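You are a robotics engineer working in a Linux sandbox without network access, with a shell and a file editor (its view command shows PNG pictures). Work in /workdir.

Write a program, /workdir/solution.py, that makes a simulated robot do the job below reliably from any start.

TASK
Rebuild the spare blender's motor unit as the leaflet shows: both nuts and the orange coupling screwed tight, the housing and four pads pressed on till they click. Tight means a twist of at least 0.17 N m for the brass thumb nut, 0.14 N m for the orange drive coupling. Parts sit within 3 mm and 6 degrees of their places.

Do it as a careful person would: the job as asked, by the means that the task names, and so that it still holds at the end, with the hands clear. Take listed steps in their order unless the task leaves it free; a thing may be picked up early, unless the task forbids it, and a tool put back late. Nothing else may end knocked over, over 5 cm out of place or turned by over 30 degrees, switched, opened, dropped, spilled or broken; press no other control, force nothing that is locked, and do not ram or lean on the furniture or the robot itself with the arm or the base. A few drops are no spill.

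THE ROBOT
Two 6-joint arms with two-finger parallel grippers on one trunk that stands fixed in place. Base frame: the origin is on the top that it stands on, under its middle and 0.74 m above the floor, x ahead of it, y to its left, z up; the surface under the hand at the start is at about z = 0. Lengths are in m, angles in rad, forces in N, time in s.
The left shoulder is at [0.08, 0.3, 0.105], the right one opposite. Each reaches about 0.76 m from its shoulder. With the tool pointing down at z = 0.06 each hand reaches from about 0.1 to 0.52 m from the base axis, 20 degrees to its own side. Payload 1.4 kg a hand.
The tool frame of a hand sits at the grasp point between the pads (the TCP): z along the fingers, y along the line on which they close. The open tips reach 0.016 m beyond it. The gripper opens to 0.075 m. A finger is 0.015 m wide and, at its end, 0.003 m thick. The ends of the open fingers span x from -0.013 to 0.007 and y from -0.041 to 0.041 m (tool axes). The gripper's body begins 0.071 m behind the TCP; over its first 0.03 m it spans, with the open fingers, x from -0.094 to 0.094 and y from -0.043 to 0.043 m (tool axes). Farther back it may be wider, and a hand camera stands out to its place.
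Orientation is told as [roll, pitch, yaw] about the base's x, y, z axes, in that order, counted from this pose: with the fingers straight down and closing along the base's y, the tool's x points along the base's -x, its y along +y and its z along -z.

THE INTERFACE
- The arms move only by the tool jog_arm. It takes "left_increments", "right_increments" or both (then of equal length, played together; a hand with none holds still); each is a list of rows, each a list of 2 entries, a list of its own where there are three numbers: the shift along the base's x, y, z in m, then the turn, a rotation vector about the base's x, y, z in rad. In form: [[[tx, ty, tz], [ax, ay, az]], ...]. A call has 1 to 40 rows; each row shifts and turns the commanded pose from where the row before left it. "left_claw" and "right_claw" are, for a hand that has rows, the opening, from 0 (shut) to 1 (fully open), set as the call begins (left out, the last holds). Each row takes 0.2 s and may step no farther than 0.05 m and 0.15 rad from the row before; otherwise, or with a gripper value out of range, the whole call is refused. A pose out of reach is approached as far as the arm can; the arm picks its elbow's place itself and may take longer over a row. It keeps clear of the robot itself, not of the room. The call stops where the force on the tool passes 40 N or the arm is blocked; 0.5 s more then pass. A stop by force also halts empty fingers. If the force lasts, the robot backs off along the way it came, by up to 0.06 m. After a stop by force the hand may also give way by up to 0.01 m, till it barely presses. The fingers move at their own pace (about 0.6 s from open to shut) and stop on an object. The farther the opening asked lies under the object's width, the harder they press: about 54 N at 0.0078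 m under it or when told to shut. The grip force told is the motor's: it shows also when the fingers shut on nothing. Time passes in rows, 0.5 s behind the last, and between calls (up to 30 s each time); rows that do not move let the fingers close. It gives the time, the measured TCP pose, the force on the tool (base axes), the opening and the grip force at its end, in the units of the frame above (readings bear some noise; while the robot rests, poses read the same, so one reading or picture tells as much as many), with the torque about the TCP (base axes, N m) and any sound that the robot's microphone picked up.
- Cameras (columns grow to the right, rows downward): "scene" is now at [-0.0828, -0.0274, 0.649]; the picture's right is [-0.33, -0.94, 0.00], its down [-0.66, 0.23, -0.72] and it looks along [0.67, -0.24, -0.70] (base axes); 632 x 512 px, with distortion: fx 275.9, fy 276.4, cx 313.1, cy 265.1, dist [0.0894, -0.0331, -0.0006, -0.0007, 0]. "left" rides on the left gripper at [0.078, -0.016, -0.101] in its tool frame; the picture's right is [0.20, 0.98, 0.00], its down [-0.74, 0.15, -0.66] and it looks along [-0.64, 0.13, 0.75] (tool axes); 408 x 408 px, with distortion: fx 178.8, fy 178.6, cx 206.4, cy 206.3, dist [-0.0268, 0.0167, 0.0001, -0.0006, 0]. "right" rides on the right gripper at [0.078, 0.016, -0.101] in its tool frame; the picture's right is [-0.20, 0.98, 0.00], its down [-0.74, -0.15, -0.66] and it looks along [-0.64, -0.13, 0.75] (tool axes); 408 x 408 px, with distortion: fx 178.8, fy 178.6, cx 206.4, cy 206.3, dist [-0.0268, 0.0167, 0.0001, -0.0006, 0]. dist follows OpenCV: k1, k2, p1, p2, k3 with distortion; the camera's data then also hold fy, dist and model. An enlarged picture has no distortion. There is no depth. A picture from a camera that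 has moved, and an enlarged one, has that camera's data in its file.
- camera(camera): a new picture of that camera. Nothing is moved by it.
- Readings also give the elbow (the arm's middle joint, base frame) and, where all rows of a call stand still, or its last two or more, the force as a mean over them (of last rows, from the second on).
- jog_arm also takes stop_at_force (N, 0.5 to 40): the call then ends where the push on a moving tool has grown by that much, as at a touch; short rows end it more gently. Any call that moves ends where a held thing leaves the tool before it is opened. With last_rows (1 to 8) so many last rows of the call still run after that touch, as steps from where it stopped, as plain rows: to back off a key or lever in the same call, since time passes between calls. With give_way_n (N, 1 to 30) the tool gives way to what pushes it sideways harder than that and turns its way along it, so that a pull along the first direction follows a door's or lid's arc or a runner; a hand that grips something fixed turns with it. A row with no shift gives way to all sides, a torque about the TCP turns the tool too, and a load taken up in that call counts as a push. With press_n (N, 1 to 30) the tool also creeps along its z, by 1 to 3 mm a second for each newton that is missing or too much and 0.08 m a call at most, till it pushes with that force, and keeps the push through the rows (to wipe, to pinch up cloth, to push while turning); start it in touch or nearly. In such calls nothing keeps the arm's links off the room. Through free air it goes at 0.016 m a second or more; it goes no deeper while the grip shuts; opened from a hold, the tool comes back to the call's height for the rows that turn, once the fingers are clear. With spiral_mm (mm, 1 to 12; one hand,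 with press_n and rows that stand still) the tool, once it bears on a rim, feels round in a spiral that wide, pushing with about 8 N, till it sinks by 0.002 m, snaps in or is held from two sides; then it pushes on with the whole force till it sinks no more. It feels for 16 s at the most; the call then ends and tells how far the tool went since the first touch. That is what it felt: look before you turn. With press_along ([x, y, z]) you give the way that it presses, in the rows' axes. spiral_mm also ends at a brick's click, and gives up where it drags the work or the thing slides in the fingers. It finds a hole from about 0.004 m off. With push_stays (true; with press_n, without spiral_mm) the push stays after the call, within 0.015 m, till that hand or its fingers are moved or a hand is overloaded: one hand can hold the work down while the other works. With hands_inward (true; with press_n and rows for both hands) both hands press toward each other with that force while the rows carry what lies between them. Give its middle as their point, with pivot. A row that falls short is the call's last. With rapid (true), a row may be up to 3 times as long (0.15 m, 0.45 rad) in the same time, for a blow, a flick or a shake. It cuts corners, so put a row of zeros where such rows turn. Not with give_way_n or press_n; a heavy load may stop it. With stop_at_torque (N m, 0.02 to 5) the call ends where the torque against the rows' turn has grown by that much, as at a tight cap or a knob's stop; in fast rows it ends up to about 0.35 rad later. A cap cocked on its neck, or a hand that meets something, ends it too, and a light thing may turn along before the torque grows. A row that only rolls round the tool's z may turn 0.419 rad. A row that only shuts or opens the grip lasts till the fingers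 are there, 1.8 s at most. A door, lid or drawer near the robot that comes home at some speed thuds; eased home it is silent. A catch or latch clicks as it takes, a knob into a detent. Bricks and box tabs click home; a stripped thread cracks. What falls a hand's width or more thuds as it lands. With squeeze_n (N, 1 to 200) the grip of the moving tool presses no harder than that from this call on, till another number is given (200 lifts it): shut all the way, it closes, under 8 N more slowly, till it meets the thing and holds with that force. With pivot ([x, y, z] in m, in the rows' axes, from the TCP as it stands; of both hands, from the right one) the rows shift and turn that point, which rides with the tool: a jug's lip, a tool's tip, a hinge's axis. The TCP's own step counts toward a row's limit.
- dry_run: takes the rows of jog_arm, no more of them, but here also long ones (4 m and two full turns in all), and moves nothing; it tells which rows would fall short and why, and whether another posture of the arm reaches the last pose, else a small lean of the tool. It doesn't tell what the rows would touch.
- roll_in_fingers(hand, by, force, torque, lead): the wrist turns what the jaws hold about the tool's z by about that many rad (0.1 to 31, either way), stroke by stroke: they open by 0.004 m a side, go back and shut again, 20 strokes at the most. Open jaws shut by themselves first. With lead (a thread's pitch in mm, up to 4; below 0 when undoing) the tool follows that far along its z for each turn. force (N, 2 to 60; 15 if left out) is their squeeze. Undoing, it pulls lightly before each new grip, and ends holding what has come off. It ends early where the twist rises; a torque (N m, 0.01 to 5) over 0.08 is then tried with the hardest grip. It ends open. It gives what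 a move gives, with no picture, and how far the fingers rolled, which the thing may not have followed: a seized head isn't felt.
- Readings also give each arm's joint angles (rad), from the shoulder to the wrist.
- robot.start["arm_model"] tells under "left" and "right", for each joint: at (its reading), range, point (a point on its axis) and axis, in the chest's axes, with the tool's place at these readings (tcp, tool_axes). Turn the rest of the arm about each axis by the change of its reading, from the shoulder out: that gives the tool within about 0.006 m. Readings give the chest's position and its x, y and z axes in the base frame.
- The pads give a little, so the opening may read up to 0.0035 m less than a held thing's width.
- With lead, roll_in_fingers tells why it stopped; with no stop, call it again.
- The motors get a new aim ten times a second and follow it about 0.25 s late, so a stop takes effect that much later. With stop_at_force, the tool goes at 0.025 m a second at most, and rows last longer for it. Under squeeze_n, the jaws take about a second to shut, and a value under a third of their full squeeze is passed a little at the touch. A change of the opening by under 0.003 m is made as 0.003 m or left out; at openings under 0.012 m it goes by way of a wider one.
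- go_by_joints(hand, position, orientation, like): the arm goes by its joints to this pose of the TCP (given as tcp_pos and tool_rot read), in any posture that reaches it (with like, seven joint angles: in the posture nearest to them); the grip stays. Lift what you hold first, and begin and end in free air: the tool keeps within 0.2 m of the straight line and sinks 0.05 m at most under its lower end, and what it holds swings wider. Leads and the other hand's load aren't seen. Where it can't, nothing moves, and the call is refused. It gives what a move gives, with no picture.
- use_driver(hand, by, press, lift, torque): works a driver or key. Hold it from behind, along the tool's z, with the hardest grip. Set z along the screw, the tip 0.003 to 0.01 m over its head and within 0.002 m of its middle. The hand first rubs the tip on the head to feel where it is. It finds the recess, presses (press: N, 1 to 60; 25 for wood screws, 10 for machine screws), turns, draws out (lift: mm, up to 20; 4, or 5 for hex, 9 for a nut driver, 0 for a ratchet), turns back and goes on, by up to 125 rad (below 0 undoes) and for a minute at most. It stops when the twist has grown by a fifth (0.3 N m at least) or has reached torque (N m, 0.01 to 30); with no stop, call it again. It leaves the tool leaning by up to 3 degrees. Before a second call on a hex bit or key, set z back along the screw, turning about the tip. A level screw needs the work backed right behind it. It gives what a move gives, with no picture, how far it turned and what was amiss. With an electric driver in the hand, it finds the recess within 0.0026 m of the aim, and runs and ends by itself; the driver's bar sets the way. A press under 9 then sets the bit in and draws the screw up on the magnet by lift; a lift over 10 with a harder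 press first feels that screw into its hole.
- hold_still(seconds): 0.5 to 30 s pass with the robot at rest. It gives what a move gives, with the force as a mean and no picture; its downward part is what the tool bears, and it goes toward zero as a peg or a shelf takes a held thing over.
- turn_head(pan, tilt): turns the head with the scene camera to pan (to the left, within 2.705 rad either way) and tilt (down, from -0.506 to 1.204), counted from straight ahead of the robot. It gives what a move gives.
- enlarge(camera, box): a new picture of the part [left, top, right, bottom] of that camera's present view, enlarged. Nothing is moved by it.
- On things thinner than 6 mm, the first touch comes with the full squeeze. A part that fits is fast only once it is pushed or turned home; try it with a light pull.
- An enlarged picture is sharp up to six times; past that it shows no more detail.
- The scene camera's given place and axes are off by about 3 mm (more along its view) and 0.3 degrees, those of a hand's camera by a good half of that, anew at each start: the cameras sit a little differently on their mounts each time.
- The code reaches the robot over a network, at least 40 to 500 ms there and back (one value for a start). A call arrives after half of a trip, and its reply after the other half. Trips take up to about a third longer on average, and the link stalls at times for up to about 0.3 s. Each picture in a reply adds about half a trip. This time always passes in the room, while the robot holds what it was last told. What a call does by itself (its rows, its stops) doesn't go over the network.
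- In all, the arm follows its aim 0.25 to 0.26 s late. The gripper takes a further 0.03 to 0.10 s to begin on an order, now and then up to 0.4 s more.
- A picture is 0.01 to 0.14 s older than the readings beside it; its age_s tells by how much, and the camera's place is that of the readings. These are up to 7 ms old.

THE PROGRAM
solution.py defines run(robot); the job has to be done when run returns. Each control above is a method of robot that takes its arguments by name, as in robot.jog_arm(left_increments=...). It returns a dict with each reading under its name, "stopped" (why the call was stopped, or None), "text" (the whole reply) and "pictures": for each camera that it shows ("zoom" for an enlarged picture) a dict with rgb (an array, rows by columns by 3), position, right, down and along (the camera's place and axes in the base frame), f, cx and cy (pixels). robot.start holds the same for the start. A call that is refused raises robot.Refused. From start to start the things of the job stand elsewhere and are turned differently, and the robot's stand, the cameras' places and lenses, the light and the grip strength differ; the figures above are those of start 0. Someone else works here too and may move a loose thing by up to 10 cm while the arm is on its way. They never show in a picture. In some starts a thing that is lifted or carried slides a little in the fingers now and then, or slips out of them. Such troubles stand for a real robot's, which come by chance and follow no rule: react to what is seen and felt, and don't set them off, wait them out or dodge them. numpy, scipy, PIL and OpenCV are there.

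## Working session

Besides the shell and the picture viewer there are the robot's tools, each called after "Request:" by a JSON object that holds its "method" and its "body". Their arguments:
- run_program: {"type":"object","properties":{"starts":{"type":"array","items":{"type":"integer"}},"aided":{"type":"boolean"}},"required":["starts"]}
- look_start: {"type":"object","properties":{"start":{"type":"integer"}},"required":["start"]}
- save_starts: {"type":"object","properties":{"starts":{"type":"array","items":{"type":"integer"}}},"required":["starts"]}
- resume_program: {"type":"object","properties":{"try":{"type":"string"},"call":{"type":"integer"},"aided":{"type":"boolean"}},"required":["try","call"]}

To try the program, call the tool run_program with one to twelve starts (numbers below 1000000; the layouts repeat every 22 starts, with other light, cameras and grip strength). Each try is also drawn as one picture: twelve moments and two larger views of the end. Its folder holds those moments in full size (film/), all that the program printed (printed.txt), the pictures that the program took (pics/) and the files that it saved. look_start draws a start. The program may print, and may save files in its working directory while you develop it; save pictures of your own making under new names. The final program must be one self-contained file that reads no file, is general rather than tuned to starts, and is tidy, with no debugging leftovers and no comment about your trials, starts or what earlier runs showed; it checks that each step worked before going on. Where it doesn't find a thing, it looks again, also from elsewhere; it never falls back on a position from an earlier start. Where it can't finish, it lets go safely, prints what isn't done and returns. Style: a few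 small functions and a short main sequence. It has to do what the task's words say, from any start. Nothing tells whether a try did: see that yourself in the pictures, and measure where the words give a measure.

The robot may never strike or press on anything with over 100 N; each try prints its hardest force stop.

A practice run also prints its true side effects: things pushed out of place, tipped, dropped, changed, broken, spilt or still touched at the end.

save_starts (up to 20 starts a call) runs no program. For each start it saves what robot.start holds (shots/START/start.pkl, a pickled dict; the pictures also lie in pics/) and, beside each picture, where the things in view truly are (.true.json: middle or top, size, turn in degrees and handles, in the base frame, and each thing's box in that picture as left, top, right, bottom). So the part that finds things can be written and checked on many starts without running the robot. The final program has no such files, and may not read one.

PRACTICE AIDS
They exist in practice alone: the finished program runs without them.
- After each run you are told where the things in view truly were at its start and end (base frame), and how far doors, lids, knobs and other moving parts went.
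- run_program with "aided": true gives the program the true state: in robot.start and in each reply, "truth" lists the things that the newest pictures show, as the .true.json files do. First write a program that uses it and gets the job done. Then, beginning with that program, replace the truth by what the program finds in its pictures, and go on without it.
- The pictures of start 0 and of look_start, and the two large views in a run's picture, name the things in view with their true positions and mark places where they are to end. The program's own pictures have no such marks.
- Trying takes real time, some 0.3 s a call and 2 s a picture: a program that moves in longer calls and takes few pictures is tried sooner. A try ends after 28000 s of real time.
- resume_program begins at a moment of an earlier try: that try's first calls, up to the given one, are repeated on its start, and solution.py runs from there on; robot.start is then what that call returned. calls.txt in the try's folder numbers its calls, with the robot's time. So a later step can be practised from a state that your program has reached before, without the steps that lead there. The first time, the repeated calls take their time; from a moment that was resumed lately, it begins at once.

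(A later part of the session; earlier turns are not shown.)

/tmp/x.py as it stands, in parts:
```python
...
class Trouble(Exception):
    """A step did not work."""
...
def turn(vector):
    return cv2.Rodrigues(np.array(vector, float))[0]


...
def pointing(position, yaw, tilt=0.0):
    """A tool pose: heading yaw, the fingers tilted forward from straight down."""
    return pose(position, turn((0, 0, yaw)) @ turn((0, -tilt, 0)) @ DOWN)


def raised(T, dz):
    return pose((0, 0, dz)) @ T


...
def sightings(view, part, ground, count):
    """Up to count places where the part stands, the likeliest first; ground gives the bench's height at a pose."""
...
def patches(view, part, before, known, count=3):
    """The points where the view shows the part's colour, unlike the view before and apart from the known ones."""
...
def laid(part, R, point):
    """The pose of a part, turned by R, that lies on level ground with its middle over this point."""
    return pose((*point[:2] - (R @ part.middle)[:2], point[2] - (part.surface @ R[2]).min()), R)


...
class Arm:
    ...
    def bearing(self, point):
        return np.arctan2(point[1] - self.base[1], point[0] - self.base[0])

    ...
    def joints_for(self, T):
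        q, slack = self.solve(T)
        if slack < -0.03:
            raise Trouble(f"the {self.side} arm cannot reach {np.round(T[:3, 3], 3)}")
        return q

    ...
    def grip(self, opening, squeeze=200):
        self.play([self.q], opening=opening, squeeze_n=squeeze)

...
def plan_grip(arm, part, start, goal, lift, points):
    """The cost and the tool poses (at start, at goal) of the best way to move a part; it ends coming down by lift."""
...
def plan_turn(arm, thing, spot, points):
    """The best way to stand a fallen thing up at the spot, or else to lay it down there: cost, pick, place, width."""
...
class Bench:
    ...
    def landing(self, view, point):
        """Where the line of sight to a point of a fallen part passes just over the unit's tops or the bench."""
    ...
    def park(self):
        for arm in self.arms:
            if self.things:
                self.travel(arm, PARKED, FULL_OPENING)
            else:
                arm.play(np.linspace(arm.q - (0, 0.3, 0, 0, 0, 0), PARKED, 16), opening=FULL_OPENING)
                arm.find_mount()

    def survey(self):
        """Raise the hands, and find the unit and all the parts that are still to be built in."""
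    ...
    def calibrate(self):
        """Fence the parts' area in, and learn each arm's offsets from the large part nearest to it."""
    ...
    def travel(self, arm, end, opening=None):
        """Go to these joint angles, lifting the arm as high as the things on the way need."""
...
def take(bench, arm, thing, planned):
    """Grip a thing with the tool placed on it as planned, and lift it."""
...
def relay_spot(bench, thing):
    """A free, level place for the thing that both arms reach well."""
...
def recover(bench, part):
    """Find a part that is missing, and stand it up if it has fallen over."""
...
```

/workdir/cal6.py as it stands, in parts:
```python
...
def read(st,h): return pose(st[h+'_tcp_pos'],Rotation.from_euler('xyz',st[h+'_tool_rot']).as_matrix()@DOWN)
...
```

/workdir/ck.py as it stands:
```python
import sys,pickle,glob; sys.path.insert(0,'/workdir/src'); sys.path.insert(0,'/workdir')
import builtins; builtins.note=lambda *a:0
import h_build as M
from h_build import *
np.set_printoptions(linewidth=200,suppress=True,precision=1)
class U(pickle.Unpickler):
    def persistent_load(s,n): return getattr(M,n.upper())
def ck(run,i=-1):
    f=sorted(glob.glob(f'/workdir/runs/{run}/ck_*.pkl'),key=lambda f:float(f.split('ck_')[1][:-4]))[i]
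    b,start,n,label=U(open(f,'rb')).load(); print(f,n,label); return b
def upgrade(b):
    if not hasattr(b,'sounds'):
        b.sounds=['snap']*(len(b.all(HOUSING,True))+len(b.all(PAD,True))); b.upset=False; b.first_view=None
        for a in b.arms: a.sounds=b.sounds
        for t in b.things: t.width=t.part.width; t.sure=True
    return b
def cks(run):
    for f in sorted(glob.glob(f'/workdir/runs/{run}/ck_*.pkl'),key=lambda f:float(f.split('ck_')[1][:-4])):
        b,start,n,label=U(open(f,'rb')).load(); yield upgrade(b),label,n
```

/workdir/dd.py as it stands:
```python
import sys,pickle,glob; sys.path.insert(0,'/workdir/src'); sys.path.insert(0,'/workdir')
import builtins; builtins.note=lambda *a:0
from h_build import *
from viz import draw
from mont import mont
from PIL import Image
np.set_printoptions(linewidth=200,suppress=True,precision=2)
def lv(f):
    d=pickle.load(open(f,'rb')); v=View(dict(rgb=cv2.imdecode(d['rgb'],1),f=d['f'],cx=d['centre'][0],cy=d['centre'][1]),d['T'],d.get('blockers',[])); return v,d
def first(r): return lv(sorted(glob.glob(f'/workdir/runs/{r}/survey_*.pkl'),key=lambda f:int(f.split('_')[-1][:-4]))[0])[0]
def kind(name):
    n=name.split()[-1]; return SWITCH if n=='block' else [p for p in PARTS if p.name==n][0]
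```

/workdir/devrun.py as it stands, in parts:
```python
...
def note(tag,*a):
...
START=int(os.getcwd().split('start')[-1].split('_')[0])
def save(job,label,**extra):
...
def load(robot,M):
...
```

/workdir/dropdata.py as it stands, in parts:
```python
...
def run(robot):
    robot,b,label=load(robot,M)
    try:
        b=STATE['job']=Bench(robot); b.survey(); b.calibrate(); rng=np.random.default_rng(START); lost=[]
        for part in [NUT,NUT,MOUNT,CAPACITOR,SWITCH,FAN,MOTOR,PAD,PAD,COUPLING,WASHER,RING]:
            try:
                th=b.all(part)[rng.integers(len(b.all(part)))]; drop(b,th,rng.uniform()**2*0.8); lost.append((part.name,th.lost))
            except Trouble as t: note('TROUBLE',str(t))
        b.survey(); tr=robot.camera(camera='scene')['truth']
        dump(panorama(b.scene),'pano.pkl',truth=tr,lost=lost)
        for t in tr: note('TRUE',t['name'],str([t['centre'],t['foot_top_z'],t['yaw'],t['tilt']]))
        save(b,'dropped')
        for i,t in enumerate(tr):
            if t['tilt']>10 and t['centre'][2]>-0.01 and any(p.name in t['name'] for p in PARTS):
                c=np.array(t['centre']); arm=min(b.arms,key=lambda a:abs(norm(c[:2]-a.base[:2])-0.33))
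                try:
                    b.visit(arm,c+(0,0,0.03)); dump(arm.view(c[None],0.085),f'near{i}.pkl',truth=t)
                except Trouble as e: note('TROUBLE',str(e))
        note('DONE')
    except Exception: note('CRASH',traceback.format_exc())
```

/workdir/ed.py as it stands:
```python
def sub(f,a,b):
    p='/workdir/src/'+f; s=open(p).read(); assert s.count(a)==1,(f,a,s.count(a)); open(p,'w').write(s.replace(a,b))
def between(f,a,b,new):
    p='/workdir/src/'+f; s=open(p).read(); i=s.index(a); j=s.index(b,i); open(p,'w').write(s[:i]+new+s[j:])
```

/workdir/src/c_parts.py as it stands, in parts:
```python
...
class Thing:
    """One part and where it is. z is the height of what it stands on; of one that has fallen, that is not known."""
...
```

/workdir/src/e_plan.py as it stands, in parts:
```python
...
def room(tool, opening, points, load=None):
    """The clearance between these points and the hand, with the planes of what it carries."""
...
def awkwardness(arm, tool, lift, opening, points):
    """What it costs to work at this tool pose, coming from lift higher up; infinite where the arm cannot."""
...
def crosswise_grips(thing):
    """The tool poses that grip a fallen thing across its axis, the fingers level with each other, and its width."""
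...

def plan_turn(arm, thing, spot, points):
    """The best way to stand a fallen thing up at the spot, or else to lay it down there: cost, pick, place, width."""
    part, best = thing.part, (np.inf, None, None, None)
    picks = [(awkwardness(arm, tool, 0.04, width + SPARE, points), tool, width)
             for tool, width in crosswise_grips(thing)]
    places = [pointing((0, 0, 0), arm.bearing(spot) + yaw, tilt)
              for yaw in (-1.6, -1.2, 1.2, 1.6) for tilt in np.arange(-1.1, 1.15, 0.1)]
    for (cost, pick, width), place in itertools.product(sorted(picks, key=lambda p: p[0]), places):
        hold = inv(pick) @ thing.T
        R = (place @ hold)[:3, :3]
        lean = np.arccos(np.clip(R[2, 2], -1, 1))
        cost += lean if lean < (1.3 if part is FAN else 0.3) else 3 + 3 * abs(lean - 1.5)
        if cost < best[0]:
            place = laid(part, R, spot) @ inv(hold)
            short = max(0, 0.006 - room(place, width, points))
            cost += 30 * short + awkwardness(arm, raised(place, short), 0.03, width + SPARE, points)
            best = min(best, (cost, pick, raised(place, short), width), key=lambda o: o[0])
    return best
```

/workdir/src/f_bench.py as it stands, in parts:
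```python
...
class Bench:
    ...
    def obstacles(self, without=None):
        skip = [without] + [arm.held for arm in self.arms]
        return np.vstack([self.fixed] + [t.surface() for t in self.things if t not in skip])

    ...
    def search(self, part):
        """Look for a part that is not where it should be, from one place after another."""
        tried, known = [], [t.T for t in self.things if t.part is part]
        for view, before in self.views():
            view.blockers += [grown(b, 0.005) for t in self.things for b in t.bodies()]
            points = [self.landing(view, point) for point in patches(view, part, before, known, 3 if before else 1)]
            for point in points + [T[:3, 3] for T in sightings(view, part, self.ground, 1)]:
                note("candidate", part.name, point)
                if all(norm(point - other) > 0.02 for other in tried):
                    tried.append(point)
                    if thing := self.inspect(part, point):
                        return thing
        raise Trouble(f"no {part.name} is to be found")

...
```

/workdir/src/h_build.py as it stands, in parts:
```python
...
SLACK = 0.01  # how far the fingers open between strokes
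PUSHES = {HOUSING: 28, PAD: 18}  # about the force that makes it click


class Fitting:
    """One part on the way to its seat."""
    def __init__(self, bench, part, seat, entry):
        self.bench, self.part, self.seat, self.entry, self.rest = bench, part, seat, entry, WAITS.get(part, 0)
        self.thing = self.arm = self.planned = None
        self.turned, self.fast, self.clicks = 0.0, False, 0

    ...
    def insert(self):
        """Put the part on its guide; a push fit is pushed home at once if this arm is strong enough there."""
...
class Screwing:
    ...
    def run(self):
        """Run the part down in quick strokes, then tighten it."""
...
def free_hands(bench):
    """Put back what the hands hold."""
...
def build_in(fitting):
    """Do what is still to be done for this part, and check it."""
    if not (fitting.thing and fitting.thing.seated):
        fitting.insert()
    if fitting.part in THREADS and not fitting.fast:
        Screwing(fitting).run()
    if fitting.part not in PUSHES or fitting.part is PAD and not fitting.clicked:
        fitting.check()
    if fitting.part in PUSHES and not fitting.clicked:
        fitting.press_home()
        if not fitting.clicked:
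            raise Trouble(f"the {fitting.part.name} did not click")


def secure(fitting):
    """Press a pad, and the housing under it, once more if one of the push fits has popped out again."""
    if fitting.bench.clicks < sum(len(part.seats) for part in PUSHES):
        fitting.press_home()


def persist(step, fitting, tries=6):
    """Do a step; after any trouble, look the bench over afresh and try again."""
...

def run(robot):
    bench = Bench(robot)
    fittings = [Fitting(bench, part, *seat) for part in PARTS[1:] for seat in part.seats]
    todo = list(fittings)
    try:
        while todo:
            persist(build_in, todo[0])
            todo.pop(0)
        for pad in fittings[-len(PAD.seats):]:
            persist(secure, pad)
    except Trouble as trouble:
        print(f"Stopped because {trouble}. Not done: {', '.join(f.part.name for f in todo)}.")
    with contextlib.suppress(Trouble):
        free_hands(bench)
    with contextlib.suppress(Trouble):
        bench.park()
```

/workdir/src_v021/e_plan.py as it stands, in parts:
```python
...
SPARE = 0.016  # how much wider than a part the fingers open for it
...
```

```bash
cd /workdir && python - <<'E'
from ed import *
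s=open('src/h_build.py').read(); i=s.index('def run(robot)')
open('src/h_build.py','w').write(s[:i]+'''def run(robot):
    bench = Bench(robot)
    fittings = [Fitting(bench, part, *seat) for part in PARTS[1:] for seat in part.seats]
    try:
        for fitting in fittings:
            persist(build_in, fitting)
        for pad in fittings[-len(PAD.seats):]:
            persist(secure, pad)
        if bench.clicks < CLICKS:
            raise Trouble("a push fit has popped out and does not click in again")
    except Trouble as trouble:
        print(f"Stopped because {trouble}.", *[f"The {f.part.name} is not done." for f in fittings if not f.done])
    with contextlib.suppress(Trouble):
        free_hands(bench)
    with contextlib.suppress(Trouble):
        bench.park()
''')
sub('h_build.py','''makes it click
''','''makes it click
CLICKS = sum(len(part.seats) for part in PUSHES)
''')
sub('h_build.py','''clicks < sum(len(part.seats) for part in PUSHES):''','''clicks < CLICKS:''')
sub('h_build.py','''self.turned, self.fast, self.clicks = 0.0, False, 0''','''self.turned, self.clicks, self.fast, self.done = 0.0, 0, False, False''')
sub('h_build.py','''did not click")
''','''did not click")
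    fitting.done = True
''')
E
cat > /tmp/t2.py <<'E'
import sys,time; sys.path.insert(0,'/workdir')
from ck import *
from dd import lv,first,kind
for r in sorted(glob.glob('/workdir/runs/026_*')):
    r=r.split('/')[-1]; b,label,n=list(cks(r))[0]; v,d=lv(f'/workdir/runs/{r}/pano.pkl'); f=first(r)
    earlier={p:sightings(f,p,b.ground,len(p.seats)) for p in PARTS[1:]}
    for t in b.things:
        if not t.seated and not any(norm(gap(t.T,T)[:2])<0.006 for T in earlier[t.part]): t.sure=False
    print(r,'unsure',[(str(t),np.round(t.T[:2,3]*1000)) for t in b.things if not t.sure])
    for part in PARTS[1:]:
        known=[t.T for t in b.things if t.part is part and t.sure]
        if len(known)<len(part.seats):
            tr=[t for t in d['truth'] if part.name in t['name'] and not any(norm(T[:2,3]-t['centre'][:2])<0.012 for T in known)]
            c=[b.landing(v,p) for p in patches(v,part,f,known)]
            print('  ',part.name,len(part.seats)-len(known),'true',[(int(t['centre'][0]*1000),int(t['centre'][1]*1000),int(t['foot_top_z'][0]*1000),t['tilt']) for t in tr],'cand',[tuple(int(x) for x in p*1000) for p in c])
E
OMP_NUM_THREADS=1 python /tmp/t2.py | sed 's/array//g'
```

```text
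026_start0 unsure [('switch', ([411.,  66.])), ('nut', ([375., 163.])), ('nut', ([375., 206.])), ('ring', ([ 320., -449.])), ('pad', ([ 376., -315.]))]
   capacitor 1 true [(528, -1, 4, 90)] cand [(530, -11, 8), (558, 2, 0), (374, 204, 8)]
   switch 1 true [(406, 70, 8, 0)] cand [(404, -143, 14), (432, 70, 8), (336, -147, 14)]
   motor 1 true [(355, -118, -14, 66)] cand [(324, -91, 0), (414, -133, 0), (350, -297, 0)]
   nut 2 true [(375, 209, 8, 0), (374, 166, 8, 0)] cand [(374, 206, 8), (386, 162, 8), (390, 212, 8)]
   fan 1 true [(417, 159, 8, 180)] cand [(434, 162, 8), (396, 150, 8)]
   ring 1 true [(318, -445, 8, 0)] cand [(320, -111, 0), (354, -49, 0), (306, -439, 8)]
   washer 1 true [(411, -358, -2, 23)] cand [(406, -351, 0), (416, -367, 8), (426, -351, 0)]
   pad 2 true [(375, -311, 0, 0)] cand [(330, -121, 0), (358, -57, 0), (374, -47, 0)]
026_start1 unsure [('switch', ([378.,  50.])), ('motor', ([440.,   9.])), ('nut', ([373., 218.])), ('nut', ([ 382., -111.])), ('fan', ([321.,  49.])), ('ring', ([ 381., -337.])), ('coupling', ([ 343., -518.])), ('pad', ([ 266., -394.])), ('pad', ([ 375., -372.]))]
   capacitor 1 true [(393, 149, 4, 90)] cand [(388, 142, 8), (410, 164, 8), (370, -107, 0)]
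   switch 1 true [(373, 53, 8, 0)] cand [(398, 66, 8), (428, -19, 8), (470, 20, 8)]
   mount 1 true [(361, -34, -3, 90)] cand [(360, -33, 0)]
   motor 1 true [(441, 10, 8, 0)] cand [(462, -25, 0), (360, -315, 0), (440, 68, 8)]
   nut 2 true [(372, 220, 8, 0), (386, -110, 0, 180)] cand [(376, 214, 8), (384, -105, 0), (380, 136, 8)]
   fan 1 true [(320, 50, 8, 0)] cand [(306, 50, 8), (346, 50, 8)]
   ring 1 true [(379, -335, 0, 9)] cand [(40, -545, 0), (552, 66, 0), (370, -347, 0)]
   coupling 1 true [] cand [(336, -515, 8), (358, -525, 8), (384, -109, 0)]
   pad 2 true [(268, -396, 8, 0)] cand [(274, -399, 8), (544, 48, 0), (544, 22, 0)]
026_start2 unsure [('capacitor', ([392., 266.])), ('mount', ([270., 218.])), ('motor', ([439., 279.])), ('nut', ([358., 375.])), ('nut', ([414., 278.])), ('fan', ([451., 413.])), ('ring', ([ 254., -303.])), ('washer', ([ 410., -343.])), ('coupling', ([ 320., -365.])), ('pad', ([ 313., -185.])), ('pad', ([ 349., -177.]))]
   capacitor 1 true [(401, 264, 8, 0)] cand [(412, 272, 8), (384, 260, 8), (358, 374, 8)]
   switch 1 true [(336, 281, 0, 119)] cand [(330, 284, 8), (598, -671, 0), (470, 306, 8)]
   mount 1 true [(278, 215, 8, 0)] cand [(270, 216, 8), (276, 228, 8)]
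   motor 1 true [(450, 279, 8, 0)] cand [(218, 462, 0), (466, 280, 8), (352, 454, 8)]
   nut 2 true [(409, 241, 4, 90), (367, 374, 8, 0)] cand [(384, 262, 8), (356, 378, 8), (410, 242, 8)]
   fan 1 true [(462, 413, 8, 0)] cand [(454, 422, 8), (428, 392, 8), (468, 384, 8)]
   ring 1 true [(261, -310, 8, 0)] cand [(242, -289, 8), (272, 552, 0), (556, 336, 0)]
   washer 1 true [(426, -356, 8, 0)] cand [(412, -349, 8), (430, -353, 8), (408, 580, 0)]
   coupling 1 true [] cand [(332, -367, 8), (310, -357, 8), (364, 380, 8)]
   pad 2 true [(322, -192, 8, 0)] cand [(316, -185, 8), (352, -177, 8), (528, 318, 0)]
026_start3 unsure [('switch', ([348.,  33.])), ('mount', ([323.,  98.])), ('motor', ([429.,  47.])), ('nut', ([387.,  34.])), ('fan', ([447., 173.])), ('ring', ([ 341., -421.])), ('washer', ([ 389., -617.])), ('coupling', ([ 330., -552.])), ('pad', ([ 298., -394.])), ('pad', ([ 264., -470.]))]
   capacitor 1 true [(374, 145, 4, 90)] cand [(360, 138, 8), (384, 158, 8), (324, -557, 8)]
   switch 1 true [(350, 37, 8, 0)] cand [(366, 22, 8), (462, 62, 8), (346, -427, 8)]
   mount 1 true [(330, 102, 8, 0)] cand [(322, 100, 8), (336, 100, 8)]
   motor 1 true [(437, 51, 8, 0)] cand [(464, 64, 8), (346, -413, 8), (580, -720, 0)]
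   nut 1 true [(393, 38, 8, 0)] cand [(352, 132, 8), (396, 30, 8), (322, -555, 8)]
   fan 1 true [(454, 177, 8, 0)] cand [(438, 158, 8), (438, 198, 8), (474, 176, 8)]
   ring 1 true [(347, -415, 8, 0)] cand [(598, -720, 0), (332, -407, 8), (40, -535, 0)]
   washer 1 true [(400, -619, 8, 0)] cand [(396, -619, 8), (400, -637, 8), (382, -631, 8)]
   coupling 1 true [] cand [(324, -549, 8), (346, -559, 8), (354, 132, 8)]
   pad 2 true [(304, -389, 8, 0), (269, -465, 8, 0)] cand [(304, -395, 8), (272, -473, 8), (520, 36, 0)]
026_start6 unsure [('switch', ([313., 218.])), ('mount', ([251., 304.])), ('motor', ([418., 293.])), ('nut', ([320., 424.])), ('nut', ([330., 480.])), ('washer', ([ 372., -348.])), ('coupling', ([358., -52.])), ('pad', ([ 239., -181.])), ('pad', ([ 239., -122.]))]
   capacitor 1 true [(506, 106, -2, 90)] cand [(500, 110, 0), (516, 84, 0), (332, 480, 8)]
   switch 1 true [(307, 226, 8, 0)] cand [(328, 228, 8), (300, 194, 0), (317, 43, 14)]
   mount 1 true [(248, 311, 8, 0)] cand [(250, 302, 8), (256, 314, 8), (342, -39, 0)]
   motor 1 true [(416, 301, 8, 0)] cand [(456, 298, 8), (298, 196, 0), (321, 61, 14)]
   nut 2 true [(326, 487, 8, 0), (317, 430, 8, 0)] cand [(328, 422, 8), (334, 480, 8), (322, 438, 8)]
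   fan 1 true [(588, 336, 0, 180)] cand [(598, 320, 0), (568, 346, 0)]
   ring 1 true [(311, 55, 12, 13)] cand [(302, 33, 14), (538, 90, 0), (282, 196, 0)]
   washer 1 true [(379, -343, 6, 20)] cand [(386, -351, 8), (374, -365, 8)]
   coupling 1 true [] cand [(362, -49, 0), (334, 486, 8), (326, 430, 8)]
   pad 2 true [(240, -114, 8, 0), (240, -173, 8, 0)] cand [(248, -183, 8), (246, -125, 8), (296, 188, 0)]
026_start7 unsure [('switch', ([352.,  55.])), ('mount', ([297.,  61.])), ('motor', ([ 432., -106.])), ('nut', ([543.,  28.])), ('nut', ([446., -48.])), ('fan', ([484., 197.])), ('ring', ([ 324., -437.])), ('washer', ([ 420., -590.])), ('coupling', ([ 338., -556.])), ('pad', ([ 285., -378.])), ('pad', ([ 274., -539.]))]
   capacitor 1 true [(399, 147, 4, 90)] cand [(394, 140, 8), (416, 164, 8), (434, -43, 0)]
   switch 1 true [(347, 58, 8, 0)] cand [(368, 58, 8), (400, -143, 14), (416, -73, 0)]
   mount 1 true [(296, 62, 8, 0)] cand [(298, 58, 8), (304, 70, 8)]
   motor 1 true [(432, -106, 0, 0)] cand [(450, -73, 0), (437, -170, 14), (290, -403, 8)]
   nut 2 true [(546, 29, 8, 180), (448, -47, 0, 180)] cand [(386, 136, 8), (554, 24, 0), (432, -47, 0)]
   fan 1 true [(482, 198, 8, 0)] cand [(472, 206, 8), (484, 168, 8), (512, 196, 8)]
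   ring 1 true [(323, -438, 8, 0)] cand [(382, -107, 0), (396, -71, 0), (312, -425, 8)]
   washer 1 true [(427, -602, 6, 19)] cand [(436, -599, 8), (422, -611, 8)]
   coupling 1 true [] cand [(332, -555, 8), (354, -565, 8), (552, 28, 0)]
   pad 2 true [(284, -379, 8, 0)] cand [(292, -385, 8), (280, -549, 8), (386, -121, 0)]
```

```bash
cd /workdir && python - <<'E'
from ed import *
sub('f_bench.py','''            points = [self.landing(view, point) for point in patches(view, part, before, known, 3 if before else 1)]
            for point in points + [T[:3, 3] for T in sightings(view, part, self.ground, 1)]:
''','''            points = [self.landing(view, point) for point in patches(view, part, before, known, 3 if before else 1)]
            for point in [T[:3, 3] for T in sightings(view, part, self.ground, len(known) + 1)] + points:
''')
E
cat > /tmp/t3.py <<'E'
import sys,time; sys.path.insert(0,'/workdir')
from ck import *
b,label,n=list(cks(sys.argv[1]))[int(sys.argv[2])]; print(label)
P=np.array(eval(sys.argv[3]))
for part,lean in [(CAPACITOR,90),(CAPACITOR,180),(SWITCH,90),(SWITCH,119),(SWITCH,180),(MOUNT,90),(MOTOR,66),(MOTOR,110),(NUT,90),(NUT,70),(NUT,180),(FAN,180),(FAN,140),(WASHER,20),(RING,12),(COUPLING,180),(COUPLING,90),(PAD,90),(PAD,180)]:
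    out=[]; t0=time.time()
    for yaw in np.arange(0,6.2,np.pi/4):
        R=turn((0,0,yaw))@turn((0,np.radians(lean),0))@turn((0,0,np.pi/2*(int(yaw*4/np.pi+.1)%2)*(part.period>0)))
        th=Thing(part,laid(part,R,P),fallen=True); b.things.append(th)
        spot,points=relay_spot(b,th)[:3,3],b.obstacles(th)
        cost,pick,place,w,arm=min(((*plan_turn(a,th,spot,points),a) for a in b.arms),key=lambda p:p[0]); b.things.remove(th)
        out.append('  --   ' if pick is None else '%s%.1f>%-3d'%(arm.side[0],cost,np.degrees(np.arccos((place@inv(pick)@th.T)[2,2]))))
    print('%-10s%4d'%(part.name,lean),*out,'%.1fs'%((time.time()-t0)/8),flush=True)
print(spot)
E
OMP_NUM_THREADS=1 python /tmp/t3.py 024_start0 4 "(0.40,-0.03,0.0)" & OMP_NUM_THREADS=1 python /tmp/t3.py 024_start15 4 "(0.36,0.26,0.008)" > /tmp/o2; wait; cat /tmp/o2
```

```text
before nut
capacitor   90 r3.4>84  r3.3>84  l0.4>4   l0.3>4   r0.4>4   r1.0>15  r3.4>84  r1.0>15  2.1s
capacitor  180 l4.3>99  l4.3>99  l4.3>99  l4.3>99  l4.3>99  l4.3>99  l4.3>99  l4.3>99  19.4s
switch      90 r3.4>84  r3.3>84  l0.4>4   l0.2>1   r0.4>4   r0.7>15  r3.4>84  r1.2>15  1.2s
switch     119 r3.4>84  r3.3>84  l3.3>84  l0.9>15  r3.3>84  r1.8>15  r3.3>84  r3.4>84  1.1s
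switch     180 l4.1>94  l4.2>99  r4.1>94  l4.0>94  l4.1>94  l4.4>105 r4.1>94  l4.0>94  3.0s
mount       90 r3.4>84  l2.3>15  l0.7>15  l0.5>15  r0.6>15  r1.4>15  r3.4>84  r1.5>15  1.4s
motor       66 r0.6>14  r0.5>14  l0.3>2   l0.2>2   r0.3>2   r0.2>2   r0.3>2   r0.8>8   1.0s
motor      110   --      --    l3.7>6   l0.5>6   r3.7>6   r1.4>6   r24.3>6     --    0.2s
nut         90 r3.4>84  r3.3>84  l0.6>15  l0.5>15  r0.5>15  r1.4>15  r3.4>84  r1.5>15  1.6s
nut         70 r2.1>12  l1.4>12  l0.3>1   l0.1>1   r0.2>1   r0.6>12  r1.4>12  r0.7>12  1.5s
nut        180 l4.4>99  l4.4>99  l4.4>99  l4.4>99  l4.4>99  l4.4>99  l4.4>99  l4.4>99  28.4s
Still running in the background as job /tmp/bash_jobs.1000/26bd2bb86dab (pid 9416).
```

```bash
cd /workdir && kill -- -$(cat /tmp/bash_jobs.1000/26bd2bb86dab/pid); cat /tmp/bash_jobs.1000/26bd2bb86dab/stdout | tail -n +13; cat /tmp/o2
```

```text
before nut
capacitor   90 l3.2>84  l3.3>84  l1.0>15  l0.9>15  l0.8>15  r0.7>1   l3.4>84  l3.3>84  2.2s
capacitor  180 l4.3>105 l4.3>105 l4.3>105 l4.3>105 l4.3>105 l4.3>105 l4.3>105 l4.3>105 17.3s
switch      90 l3.2>84  l3.3>84  l1.0>15  l0.6>15  l0.8>15  r0.3>1   l3.4>84  l3.3>84  1.4s
switch     119 l3.5>90  l3.4>84  l3.4>84  l3.3>84  l3.2>84  r1.1>15  l3.5>84  l3.4>84  1.4s
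switch     180 l4.3>105 l4.4>105 l4.3>105 l4.4>105 l4.2>105 l4.3>105 l4.3>105 l4.4>105 4.1s
mount       90 l3.2>84  l3.3>84  l0.8>15  l0.6>15  l0.5>15  l0.8>15  l3.4>84  l3.3>84  1.7s
motor       66 l0.8>14  l0.7>14  l0.4>2   l0.3>2   l0.2>2   l0.4>2   l0.4>2   l0.8>14  1.1s
motor      110   --      --    l1.0>12  l1.4>12  l1.5>12  r0.6>12  l3.4>87    --    0.3s
nut         90 l3.2>84  l3.3>84  l0.8>15  l0.7>15  l0.6>15  l0.7>15  l3.4>84  l3.3>84  1.8s
nut         70 l3.2>87  l3.1>12  l0.4>1   l0.3>1   l0.2>1   l0.3>1   l3.3>12  l3.3>87  1.8s
nut        180 l4.3>105 l4.3>105 l4.3>105 l4.3>105 l4.3>105 l4.3>105 l4.3>105 l4.3>105 23.0s
```

```bash
cd /workdir && python - <<'E'
from ed import *
s=open('src/e_plan.py').read(); i=s.index('def plan_turn')
open('src/e_plan.py','w').write(s[:i]+'''def plan_turn(arm, thing, spot, points):
    """The best way to stand a fallen thing up at the spot, or else to lay it down there: cost, pick, place, width."""
    part, best, picks = thing.part, (np.inf, None, None, None), {}
    here, there = (points[norm(points[:, :2] - p[:2], axis=1) < 0.22] for p in (thing.T[:3, 3], spot))
    for tool, width in crosswise_grips(thing):
        pick = awkwardness(arm, tool, 0.04, width + SPARE, here), tool, width
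        kind = round(np.arctan2(*(thing.T[:3, 2] @ tool[:3, [0, 2]])), 1), round(width, 2)
        picks[kind] = min(pick, picks.get(kind, pick), key=lambda p: p[0])
    places = [pointing((0, 0, 0), arm.bearing(spot) + yaw, tilt)
              for yaw in (-1.6, -1.2, 1.2, 1.6) for tilt in np.arange(-1.1, 1.15, 0.1)]
    for (cost, pick, width), place in itertools.product(sorted(picks.values(), key=lambda p: p[0]), places):
        hold = inv(pick) @ thing.T
        R = (place @ hold)[:3, :3]
        lean = np.arccos(np.clip(R[2, 2], -1, 1))
        cost += lean if lean < (1.3 if part is FAN else 0.3) else 3 + 3 * abs(lean - 1.5)
        if cost < min(best[0], 8):
            place = laid(part, R, spot) @ inv(hold)
            short = max(0, 0.006 - room(place, width, there))
            cost += 30 * short + awkwardness(arm, raised(place, short), 0.03, width + SPARE, there)
            best = min(best, (cost, pick, raised(place, short), width), key=lambda o: o[0])
    return best
''')
E
sed -i 's/np.arange(0,6.2,np.pi\/4)/np.arange(0,6.2 if lean<180 else 1,np.pi\/4)/' /tmp/t3.py
OMP_NUM_THREADS=1 timeout 400 python /tmp/t3.py 024_start0 4 "(0.40,-0.03,0.0)" > /tmp/o1 & OMP_NUM_THREADS=1 timeout 400 python /tmp/t3.py 024_start15 4 "(0.36,0.26,0.008)" > /tmp/o2; wait; cat /tmp/o1 /tmp/o2
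```

```text
before nut
capacitor   90 r3.4>84  r3.3>84  l0.4>4   l0.3>4   r0.4>4   r1.0>15  r3.4>84  r1.0>15  1.6s
capacitor  180 l4.3>99  l4.3>99  1.0s
switch      90 r3.4>84  r3.3>84  l0.4>4   l0.2>1   r0.4>4   r0.7>15  r3.4>84  r1.2>15  0.8s
switch     119 r3.4>84  r3.3>84  l3.3>84  l0.9>15  r3.3>84  r1.8>15  r3.3>84  r3.4>84  0.8s
switch     180 l4.1>94  l4.2>99  0.8s
mount       90 r3.4>84  l2.3>15  l0.7>15  l0.5>15  r0.6>15  r1.4>15  r3.4>84  r1.5>15  2.2s
motor       66 r0.6>14  r0.5>14  l0.3>2   l0.2>2   r0.3>2   r0.2>2   r0.3>2   r0.8>8   1.4s
motor      110   --      --    l3.7>6   l0.5>6   r3.7>6   r1.4>6     --      --    0.7s
nut         90 r3.4>84  r3.3>84  l0.6>15  l0.5>15  r0.5>15  r1.4>15  r3.4>84  r1.5>15  1.1s
nut         70 r2.1>12  l1.4>12  l0.3>1   l0.1>1   r0.2>1   r0.6>12  r1.4>12  r0.7>12  1.3s
nut        180 l4.4>99  l4.4>99  0.6s
fan        180 l3.6>94  l3.6>94  0.7s
fan        140 r3.9>94  r3.9>94  l1.3>59  l1.2>59  r1.3>59  r1.5>71  r2.5>71  r1.8>71  1.5s
washer      20 r0.3>2   r0.2>2   l0.3>2   l0.2>2   r0.3>2   r0.2>2   r0.3>2   l0.3>2   1.9s
ring        12 r0.3>0   r0.2>0   l0.3>0   l0.2>0   r0.3>0   r0.2>0   r0.3>0   l0.2>0   1.1s
coupling   180 l4.0>99  l4.0>99  0.8s
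coupling    90 r3.4>84  r3.3>84  l0.6>15  l0.4>15  r0.5>15  r1.3>15  r3.4>84  r1.5>15  1.0s
pad         90 r3.4>84  l2.2>15  l0.7>15  l0.5>15  r0.6>15  r1.4>15  r3.4>84  r1.4>15  0.7s
pad        180 l4.5>105 l4.5>105 0.6s
[0.2 0.  0. ]
before nut
capacitor   90 l3.2>84  l3.3>84  l1.0>15  l0.9>15  l0.8>15  r0.7>1   l3.4>84  l3.3>84  1.6s
capacitor  180 l4.3>105 l4.3>105 0.7s
switch      90 l3.2>84  l3.3>84  l1.0>15  l0.6>15  l0.8>15  r0.3>1   l3.4>84  l3.3>84  0.9s
switch     119 l3.5>90  l3.4>84  l3.4>84  l3.3>84  l3.2>84  r1.1>15  l3.5>84  l3.4>84  1.0s
switch     180 l4.3>105 l4.4>105 0.8s
mount       90 l3.2>84  l3.3>84  l0.8>15  l0.6>15  l0.5>15  l0.8>15  l3.4>84  l3.3>84  2.0s
motor       66 l0.8>14  l0.7>14  l0.4>2   l0.3>2   l0.2>2   r0.3>2   l0.4>2   l0.8>14  1.6s
motor      110   --      --    l1.0>12  l1.4>12  l1.5>12  r0.6>12  l3.4>87    --    0.3s
nut         90 l3.2>84  l3.3>84  l0.8>15  l0.7>15  l0.6>15  l0.7>15  l3.4>84  l3.3>84  1.1s
nut         70 l3.2>87  l3.1>12  l0.4>1   l0.3>1   l0.2>1   l0.3>1   l3.3>12  l3.3>87  1.7s
nut        180 l4.3>105 l4.3>105 0.9s
fan        180 l4.6>105 l4.6>105 0.7s
fan        140 l4.1>99  l3.9>94  l1.7>71  l1.7>71  l1.6>71  l1.9>71  l3.6>88  l4.0>94  1.2s
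washer      20 l0.2>2   l0.3>2   l0.4>2   l0.3>2   l0.2>2   l0.3>2   l0.4>2   l0.3>2   1.7s
ring        12 l0.2>0   l0.3>0   l0.4>0   l0.3>0   l0.2>0   l0.3>0   l0.3>0   l0.2>0   1.2s
coupling   180 l4.3>99  l4.3>99  1.2s
coupling    90 l3.3>84  l3.3>84  l0.8>15  l0.6>15  l0.5>15  l0.7>15  l3.4>84  l3.3>84  1.3s
pad         90 l3.2>84  l3.3>84  l0.8>15  l0.7>15  l0.6>15  l0.8>15  l3.4>84  l3.3>84  1.2s
pad        180 l4.3>105 l4.3>105 0.7s
[ 0.2 -0.   0. ]
```

```bash
cd /workdir && cat > droptest.py <<'E'
import sys,traceback,resource; sys.path.insert(0,'/workdir')
from devrun import *
import h_build as M
from h_build import *
PLAN={0:[CAPACITOR,NUT,MOTOR,PAD,FAN],1:[NUT,SWITCH,MOUNT,COUPLING,WASHER],2:[CAPACITOR,MOUNT,NUT,PAD,RING],6:[SWITCH,NUT,FAN,COUPLING,MOTOR]}
def tell(b,part,tag):
    for t in b.robot.camera(camera='scene')['truth']:
        if part.name in t['name']: note(tag,t['name'].split()[-1],str([t['centre'],t['foot_top_z'],t['yaw'],t['tilt']]))
def drop(b,thing,rng):
    part=thing.part; pts=b.obstacles(thing); spot=relay_spot(b,thing)
    cost,pick,place,arm=min(((*plan_grip(a,part,thing.T,spot,0.05,pts),a) for a in b.arms),key=lambda p:p[0])
    take(b,arm,thing,pick)
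    f=rng.uniform(0.4,0.9); p=f*spot[:3,3]+(1-f)*thing.T[:3,3]+(0,0,0.05+part.top+0.02*rng.uniform())
    b.travel(arm,arm.joints_for(pointing(p+(0,0,0.03*(part is not MOTOR)),arm.bearing(p),rng.uniform(0.9,1.2))))
    note('DROP',thing,(arm.tool@arm.hold)[:3,3]); arm.held=None; arm.grip(part.width+SPARE)
def run(robot):
    robot,b,label=load(robot,M)
    try:
        todo=PLAN[START]
        if b is None: b=STATE['job']=Bench(robot); b.survey(); b.calibrate()
        else: todo=todo[todo.index(getattr(M,label.split()[-1].upper())):]
        rng=np.random.default_rng(START)
        for part in todo:
            try:
                if not label:
                    drop(b,b.all(part)[0],rng); b.upset=True; b.survey(); save(b,'dropped '+part.name)
                label=None; tell(b,part,'FELL')
                for k in range(3):
                    try:
                        if k: free_hands(b); b.survey()
                        b.things=[t for t in b.things if t.sure or t.part is not part]
                        for _ in part.seats[sum(t.part is part for t in b.things):]: recover(b,part)
                        note('RECOVERED',part.name,b.things[-1].T[:3,3]); break
                    except Trouble as t: note('TROUBLE',str(t))
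                b.park(); tell(b,part,'NOW')
            except Trouble as t: note('TROUBLE',str(t))
        note('DONE')
    except Exception: note('CRASH',traceback.format_exc())
E
cp droptest.py solution.py
```

```text
(no output)
```

Request:
{"method": "run_program", "body": {"starts": [0,1,2,6], "aided": true}}

```text
start 0: the program ran to its end; ended at 1204 s after 583 calls; force stops 3, the hardest at 43 N; side effects: none; picture: runs/027_start0/film.png
truly, at the start (base frame, m): blender chassis middle [0.353, -0.216, 0.044], turned -78.0 degrees; speed switch block middle [0.366, 0.033, 0.029], turned -88.0 degrees; yellow capacitor middle [0.368, 0.113, 0.029], turned -88.0 degrees; red rubber mount middle [0.281, 0.18, 0.013], turned -88.0 degrees; red rubber mount middle [0.283, 0.12, 0.013], turned -88.0 degrees; red rubber mount middle [0.285, 0.06, 0.013], turned -88.0 degrees; red rubber mount middle [0.287, 0.0, 0.013], turned -88.0 degrees; blender motor middle [0.47, 0.056, 0.072], turned -88.0 degrees; blue cooling fan middle [0.471, 0.196, 0.018], turned -88.0 degrees; cream seat ring middle [0.312, -0.442, 0.014], turned -92.0 degrees; green washer middle [0.393, -0.604, 0.018], turned -92.0 degrees; brass thumb nut middle [0.365, 0.223, 0.015], turned -88.0 degrees; brass thumb nut middle [0.367, 0.168, 0.015], turned -88.0 degrees; cream housing middle [0.442, -0.455, 0.067], turned -92.0 degrees; grey jug pad middle [0.253, -0.395, 0.016], turned -92.0 degrees; grey jug pad middle [0.252, -0.455, 0.016], turned -92.0 degrees
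truly, at the end (base frame, m): blender chassis middle [0.353, -0.216, 0.044], turned -78.0 degrees; speed switch block middle [0.406, 0.004, 0.029], turned -155.0 degrees; yellow capacitor middle [0.418, 0.114, 0.029], turned -84.0 degrees; red rubber mount middle [0.28, 0.177, 0.013], turned -88.0 degrees; red rubber mount middle [0.26, 0.126, 0.013], turned -85.0 degrees; red rubber mount middle [0.276, 0.026, 0.013], turned -52.0 degrees; red rubber mount middle [0.286, -0.003, 0.013], turned -88.0 degrees; blender motor middle [0.123, 0.113, 0.064], turned -71.0 degrees; blue cooling fan middle [0.178, -0.168, 0.01], turned -168.0 degrees; cream seat ring middle [0.312, -0.442, 0.014], turned -92.0 degrees; green washer middle [0.393, -0.604, 0.018], turned -92.0 degrees; brass thumb nut middle [0.364, 0.22, 0.015], turned -88.0 degrees; brass thumb nut middle [0.163, -0.004, 0.007], turned -66.0 degrees; cream housing middle [0.442, -0.455, 0.067], turned -92.0 degrees; grey jug pad middle [0.253, -0.395, 0.016], turned -92.0 degrees; grey jug pad middle [0.252, -0.455, 0.016], turned -92.0 degrees

start 1: the program ran to its end; ended at 846 s after 414 calls; force stops 0; side effects: none; picture: runs/027_start1/film.png
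truly, at the start (base frame, m): blender chassis middle [0.348, -0.219, 0.044], turned -97.0 degrees; speed switch block middle [0.36, 0.04, 0.029], turned -90.0 degrees; yellow capacitor middle [0.364, 0.12, 0.029], turned -90.0 degrees; red rubber mount middle [0.279, 0.189, 0.013], turned -90.0 degrees; red rubber mount middle [0.279, 0.129, 0.013], turned -90.0 degrees; red rubber mount middle [0.279, 0.069, 0.013], turned -90.0 degrees; red rubber mount middle [0.28, 0.009, 0.013], turned -90.0 degrees; blender motor middle [0.464, 0.06, 0.072], turned -90.0 degrees; blue cooling fan middle [0.469, 0.2, 0.018], turned -90.0 degrees; cream seat ring middle [0.319, -0.44, 0.014], turned -90.0 degrees; green washer middle [0.404, -0.599, 0.018], turned -90.0 degrees; brass thumb nut middle [0.363, 0.23, 0.015], turned -90.0 degrees; brass thumb nut middle [0.364, 0.175, 0.015], turned -90.0 degrees; cream housing middle [0.449, -0.449, 0.067], turned -90.0 degrees; grey jug pad middle [0.259, -0.395, 0.016], turned -90.0 degrees; grey jug pad middle [0.259, -0.455, 0.016], turned -90.0 degrees
truly, at the end (base frame, m): blender chassis middle [0.348, -0.219, 0.044], turned -97.0 degrees; speed switch block middle [0.166, 0.005, 0.021], turned 102.0 degrees; yellow capacitor middle [0.364, 0.12, 0.029], turned -90.0 degrees; red rubber mount middle [0.279, 0.129, 0.013], turned -90.0 degrees; red rubber mount middle [0.279, 0.069, 0.013], turned -90.0 degrees; red rubber mount middle [0.279, 0.009, 0.013], turned -90.0 degrees; blender motor middle [0.464, 0.06, 0.072], turned -90.0 degrees; blue cooling fan middle [0.468, 0.2, 0.018], turned -90.0 degrees; cream seat ring middle [0.319, -0.44, 0.014], turned -90.0 degrees; green washer middle [0.243, -0.186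, 0.002], turned -18.0 degrees; brass thumb nut middle [0.363, 0.23, 0.015], turned -90.0 degrees; brass thumb nut middle [0.255, 0.039, 0.019], turned -167.0 degrees; cream housing middle [0.449, -0.449, 0.067], turned -90.0 degrees; grey jug pad middle [0.259, -0.395, 0.016], turned -90.0 degrees; grey jug pad middle [0.259, -0.455, 0.016], turned -90.0 degrees; grey jug pad middle [0.259, -0.515, 0.016], turned -90.0 degrees

start 2: the program ran to its end; ended at 864 s after 398 calls; force stops 0; side effects: none; picture: runs/027_start2/film.png
truly, at the start (base frame, m): blender chassis middle [0.348, 0.065, 0.044], turned -75.0 degrees; speed switch block middle [0.345, 0.25, 0.029], turned -90.0 degrees; yellow capacitor middle [0.35, 0.33, 0.029], turned -90.0 degrees; red rubber mount middle [0.265, 0.4, 0.013], turned -90.0 degrees; red rubber mount middle [0.265, 0.34, 0.013], turned -90.0 degrees; red rubber mount middle [0.265, 0.28, 0.013], turned -90.0 degrees; red rubber mount middle [0.265, 0.22, 0.013], turned -90.0 degrees; blender motor middle [0.45, 0.27, 0.072], turned -90.0 degrees; blue cooling fan middle [0.455, 0.41, 0.018], turned -90.0 degrees; cream seat ring middle [0.306, -0.249, 0.014], turned -87.0 degrees; green washer middle [0.4, -0.404, 0.018], turned -87.0 degrees; brass thumb nut middle [0.35, 0.44, 0.015], turned -90.0 degrees; brass thumb nut middle [0.35, 0.385, 0.015], turned -90.0 degrees; cream housing middle [0.437, -0.251, 0.067], turned -87.0 degrees; grey jug pad middle [0.244, -0.208, 0.016], turned -87.0 degrees; grey jug pad middle [0.247, -0.268, 0.016], turned -87.0 degrees
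truly, at the end (base frame, m): blender chassis middle [0.348, 0.065, 0.044], turned -75.0 degrees; speed switch block middle [0.345, 0.25, 0.029], turned -90.0 degrees; yellow capacitor middle [0.164, 0.002, 0.021], turned -150.0 degrees; red rubber mount middle [0.265, 0.4, 0.013], turned -90.0 degrees; red rubber mount middle [0.261, 0.34, 0.013], turned -99.0 degrees; red rubber mount middle [0.265, 0.28, 0.013], turned -90.0 degrees; red rubber mount middle [0.265, 0.221, 0.013], turned -91.0 degrees; blender motor middle [0.45, 0.27, 0.072], turned -90.0 degrees; blue cooling fan middle [0.455, 0.41, 0.018], turned -90.0 degrees; cream seat ring middle [0.378, -0.136, 0.029], turned 133.0 degrees; green washer middle [0.4, -0.404, 0.018], turned -87.0 degrees; brass thumb nut middle [0.318, 0.298, 0.019], turned -89.0 degrees; brass thumb nut middle [0.35, 0.385, 0.015], turned -90.0 degrees; cream housing middle [0.437, -0.251, 0.067], turned -87.0 degrees; grey jug pad middle [0.244, -0.208, 0.016], turned -87.0 degrees; grey jug pad middle [0.069, 0.098, 0.008], turned 7.0 degrees

start 6: the program ran to its end; ended at 954 s after 304 calls; force stops 0; side effects: bd motor is still touched; picture: runs/027_start6/film.png
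truly, at the start (base frame, m): blender chassis middle [0.302, 0.103, 0.044], turned -101.0 degrees; speed switch block middle [0.292, 0.289, 0.029], turned -94.0 degrees; yellow capacitor middle [0.302, 0.368, 0.029], turned -94.0 degrees; red rubber mount middle [0.221, 0.444, 0.013], turned -94.0 degrees; red rubber mount middle [0.217, 0.384, 0.013], turned -94.0 degrees; red rubber mount middle [0.214, 0.324, 0.013], turned -94.0 degrees; red rubber mount middle [0.21, 0.264, 0.013], turned -94.0 degrees; blender motor middle [0.398, 0.302, 0.072], turned -94.0 degrees; blue cooling fan middle [0.412, 0.441, 0.018], turned -94.0 degrees; cream seat ring middle [0.28, -0.176, 0.014], turned -92.0 degrees; green washer middle [0.361, -0.339, 0.018], turned -92.0 degrees; brass thumb nut middle [0.309, 0.478, 0.015], turned -94.0 degrees; brass thumb nut middle [0.305, 0.423, 0.015], turned -94.0 degrees; cream housing middle [0.41, -0.19, 0.067], turned -92.0 degrees; grey jug pad middle [0.222, -0.13, 0.016], turned -92.0 degrees; grey jug pad middle [0.22, -0.19, 0.016], turned -92.0 degrees
truly, at the end (base frame, m): blender chassis middle [0.3, 0.099, 0.044], turned -99.0 degrees; speed switch block middle [0.083, -0.006, 0.02], turned 90.0 degrees; yellow capacitor middle [0.302, 0.368, 0.029], turned -94.0 degrees; red rubber mount middle [0.221, 0.444, 0.013], turned -94.0 degrees; red rubber mount middle [0.217, 0.384, 0.013], turned -94.0 degrees; red rubber mount middle [0.214, 0.324, 0.013], turned -94.0 degrees; blender motor middle [0.305, 0.188, 0.095], turned -48.0 degrees; blue cooling fan middle [0.16, -0.029, 0.01], turned -117.0 degrees; cream seat ring middle [0.28, -0.176, 0.014], turned -92.0 degrees; green washer middle [0.361, -0.339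, 0.018], turned -92.0 degrees; brass thumb nut middle [0.309, 0.478, 0.015], turned -94.0 degrees; brass thumb nut middle [0.295, 0.245, 0.015], turned -162.0 degrees; cream housing middle [0.41, -0.19, 0.067], turned -92.0 degrees; grey jug pad middle [0.222, -0.13, 0.016], turned -92.0 degrees; grey jug pad middle [0.22, -0.19, 0.016], turned -92.0 degrees; grey jug pad middle [0.218, -0.25, 0.016], turned -92.0 degrees
```

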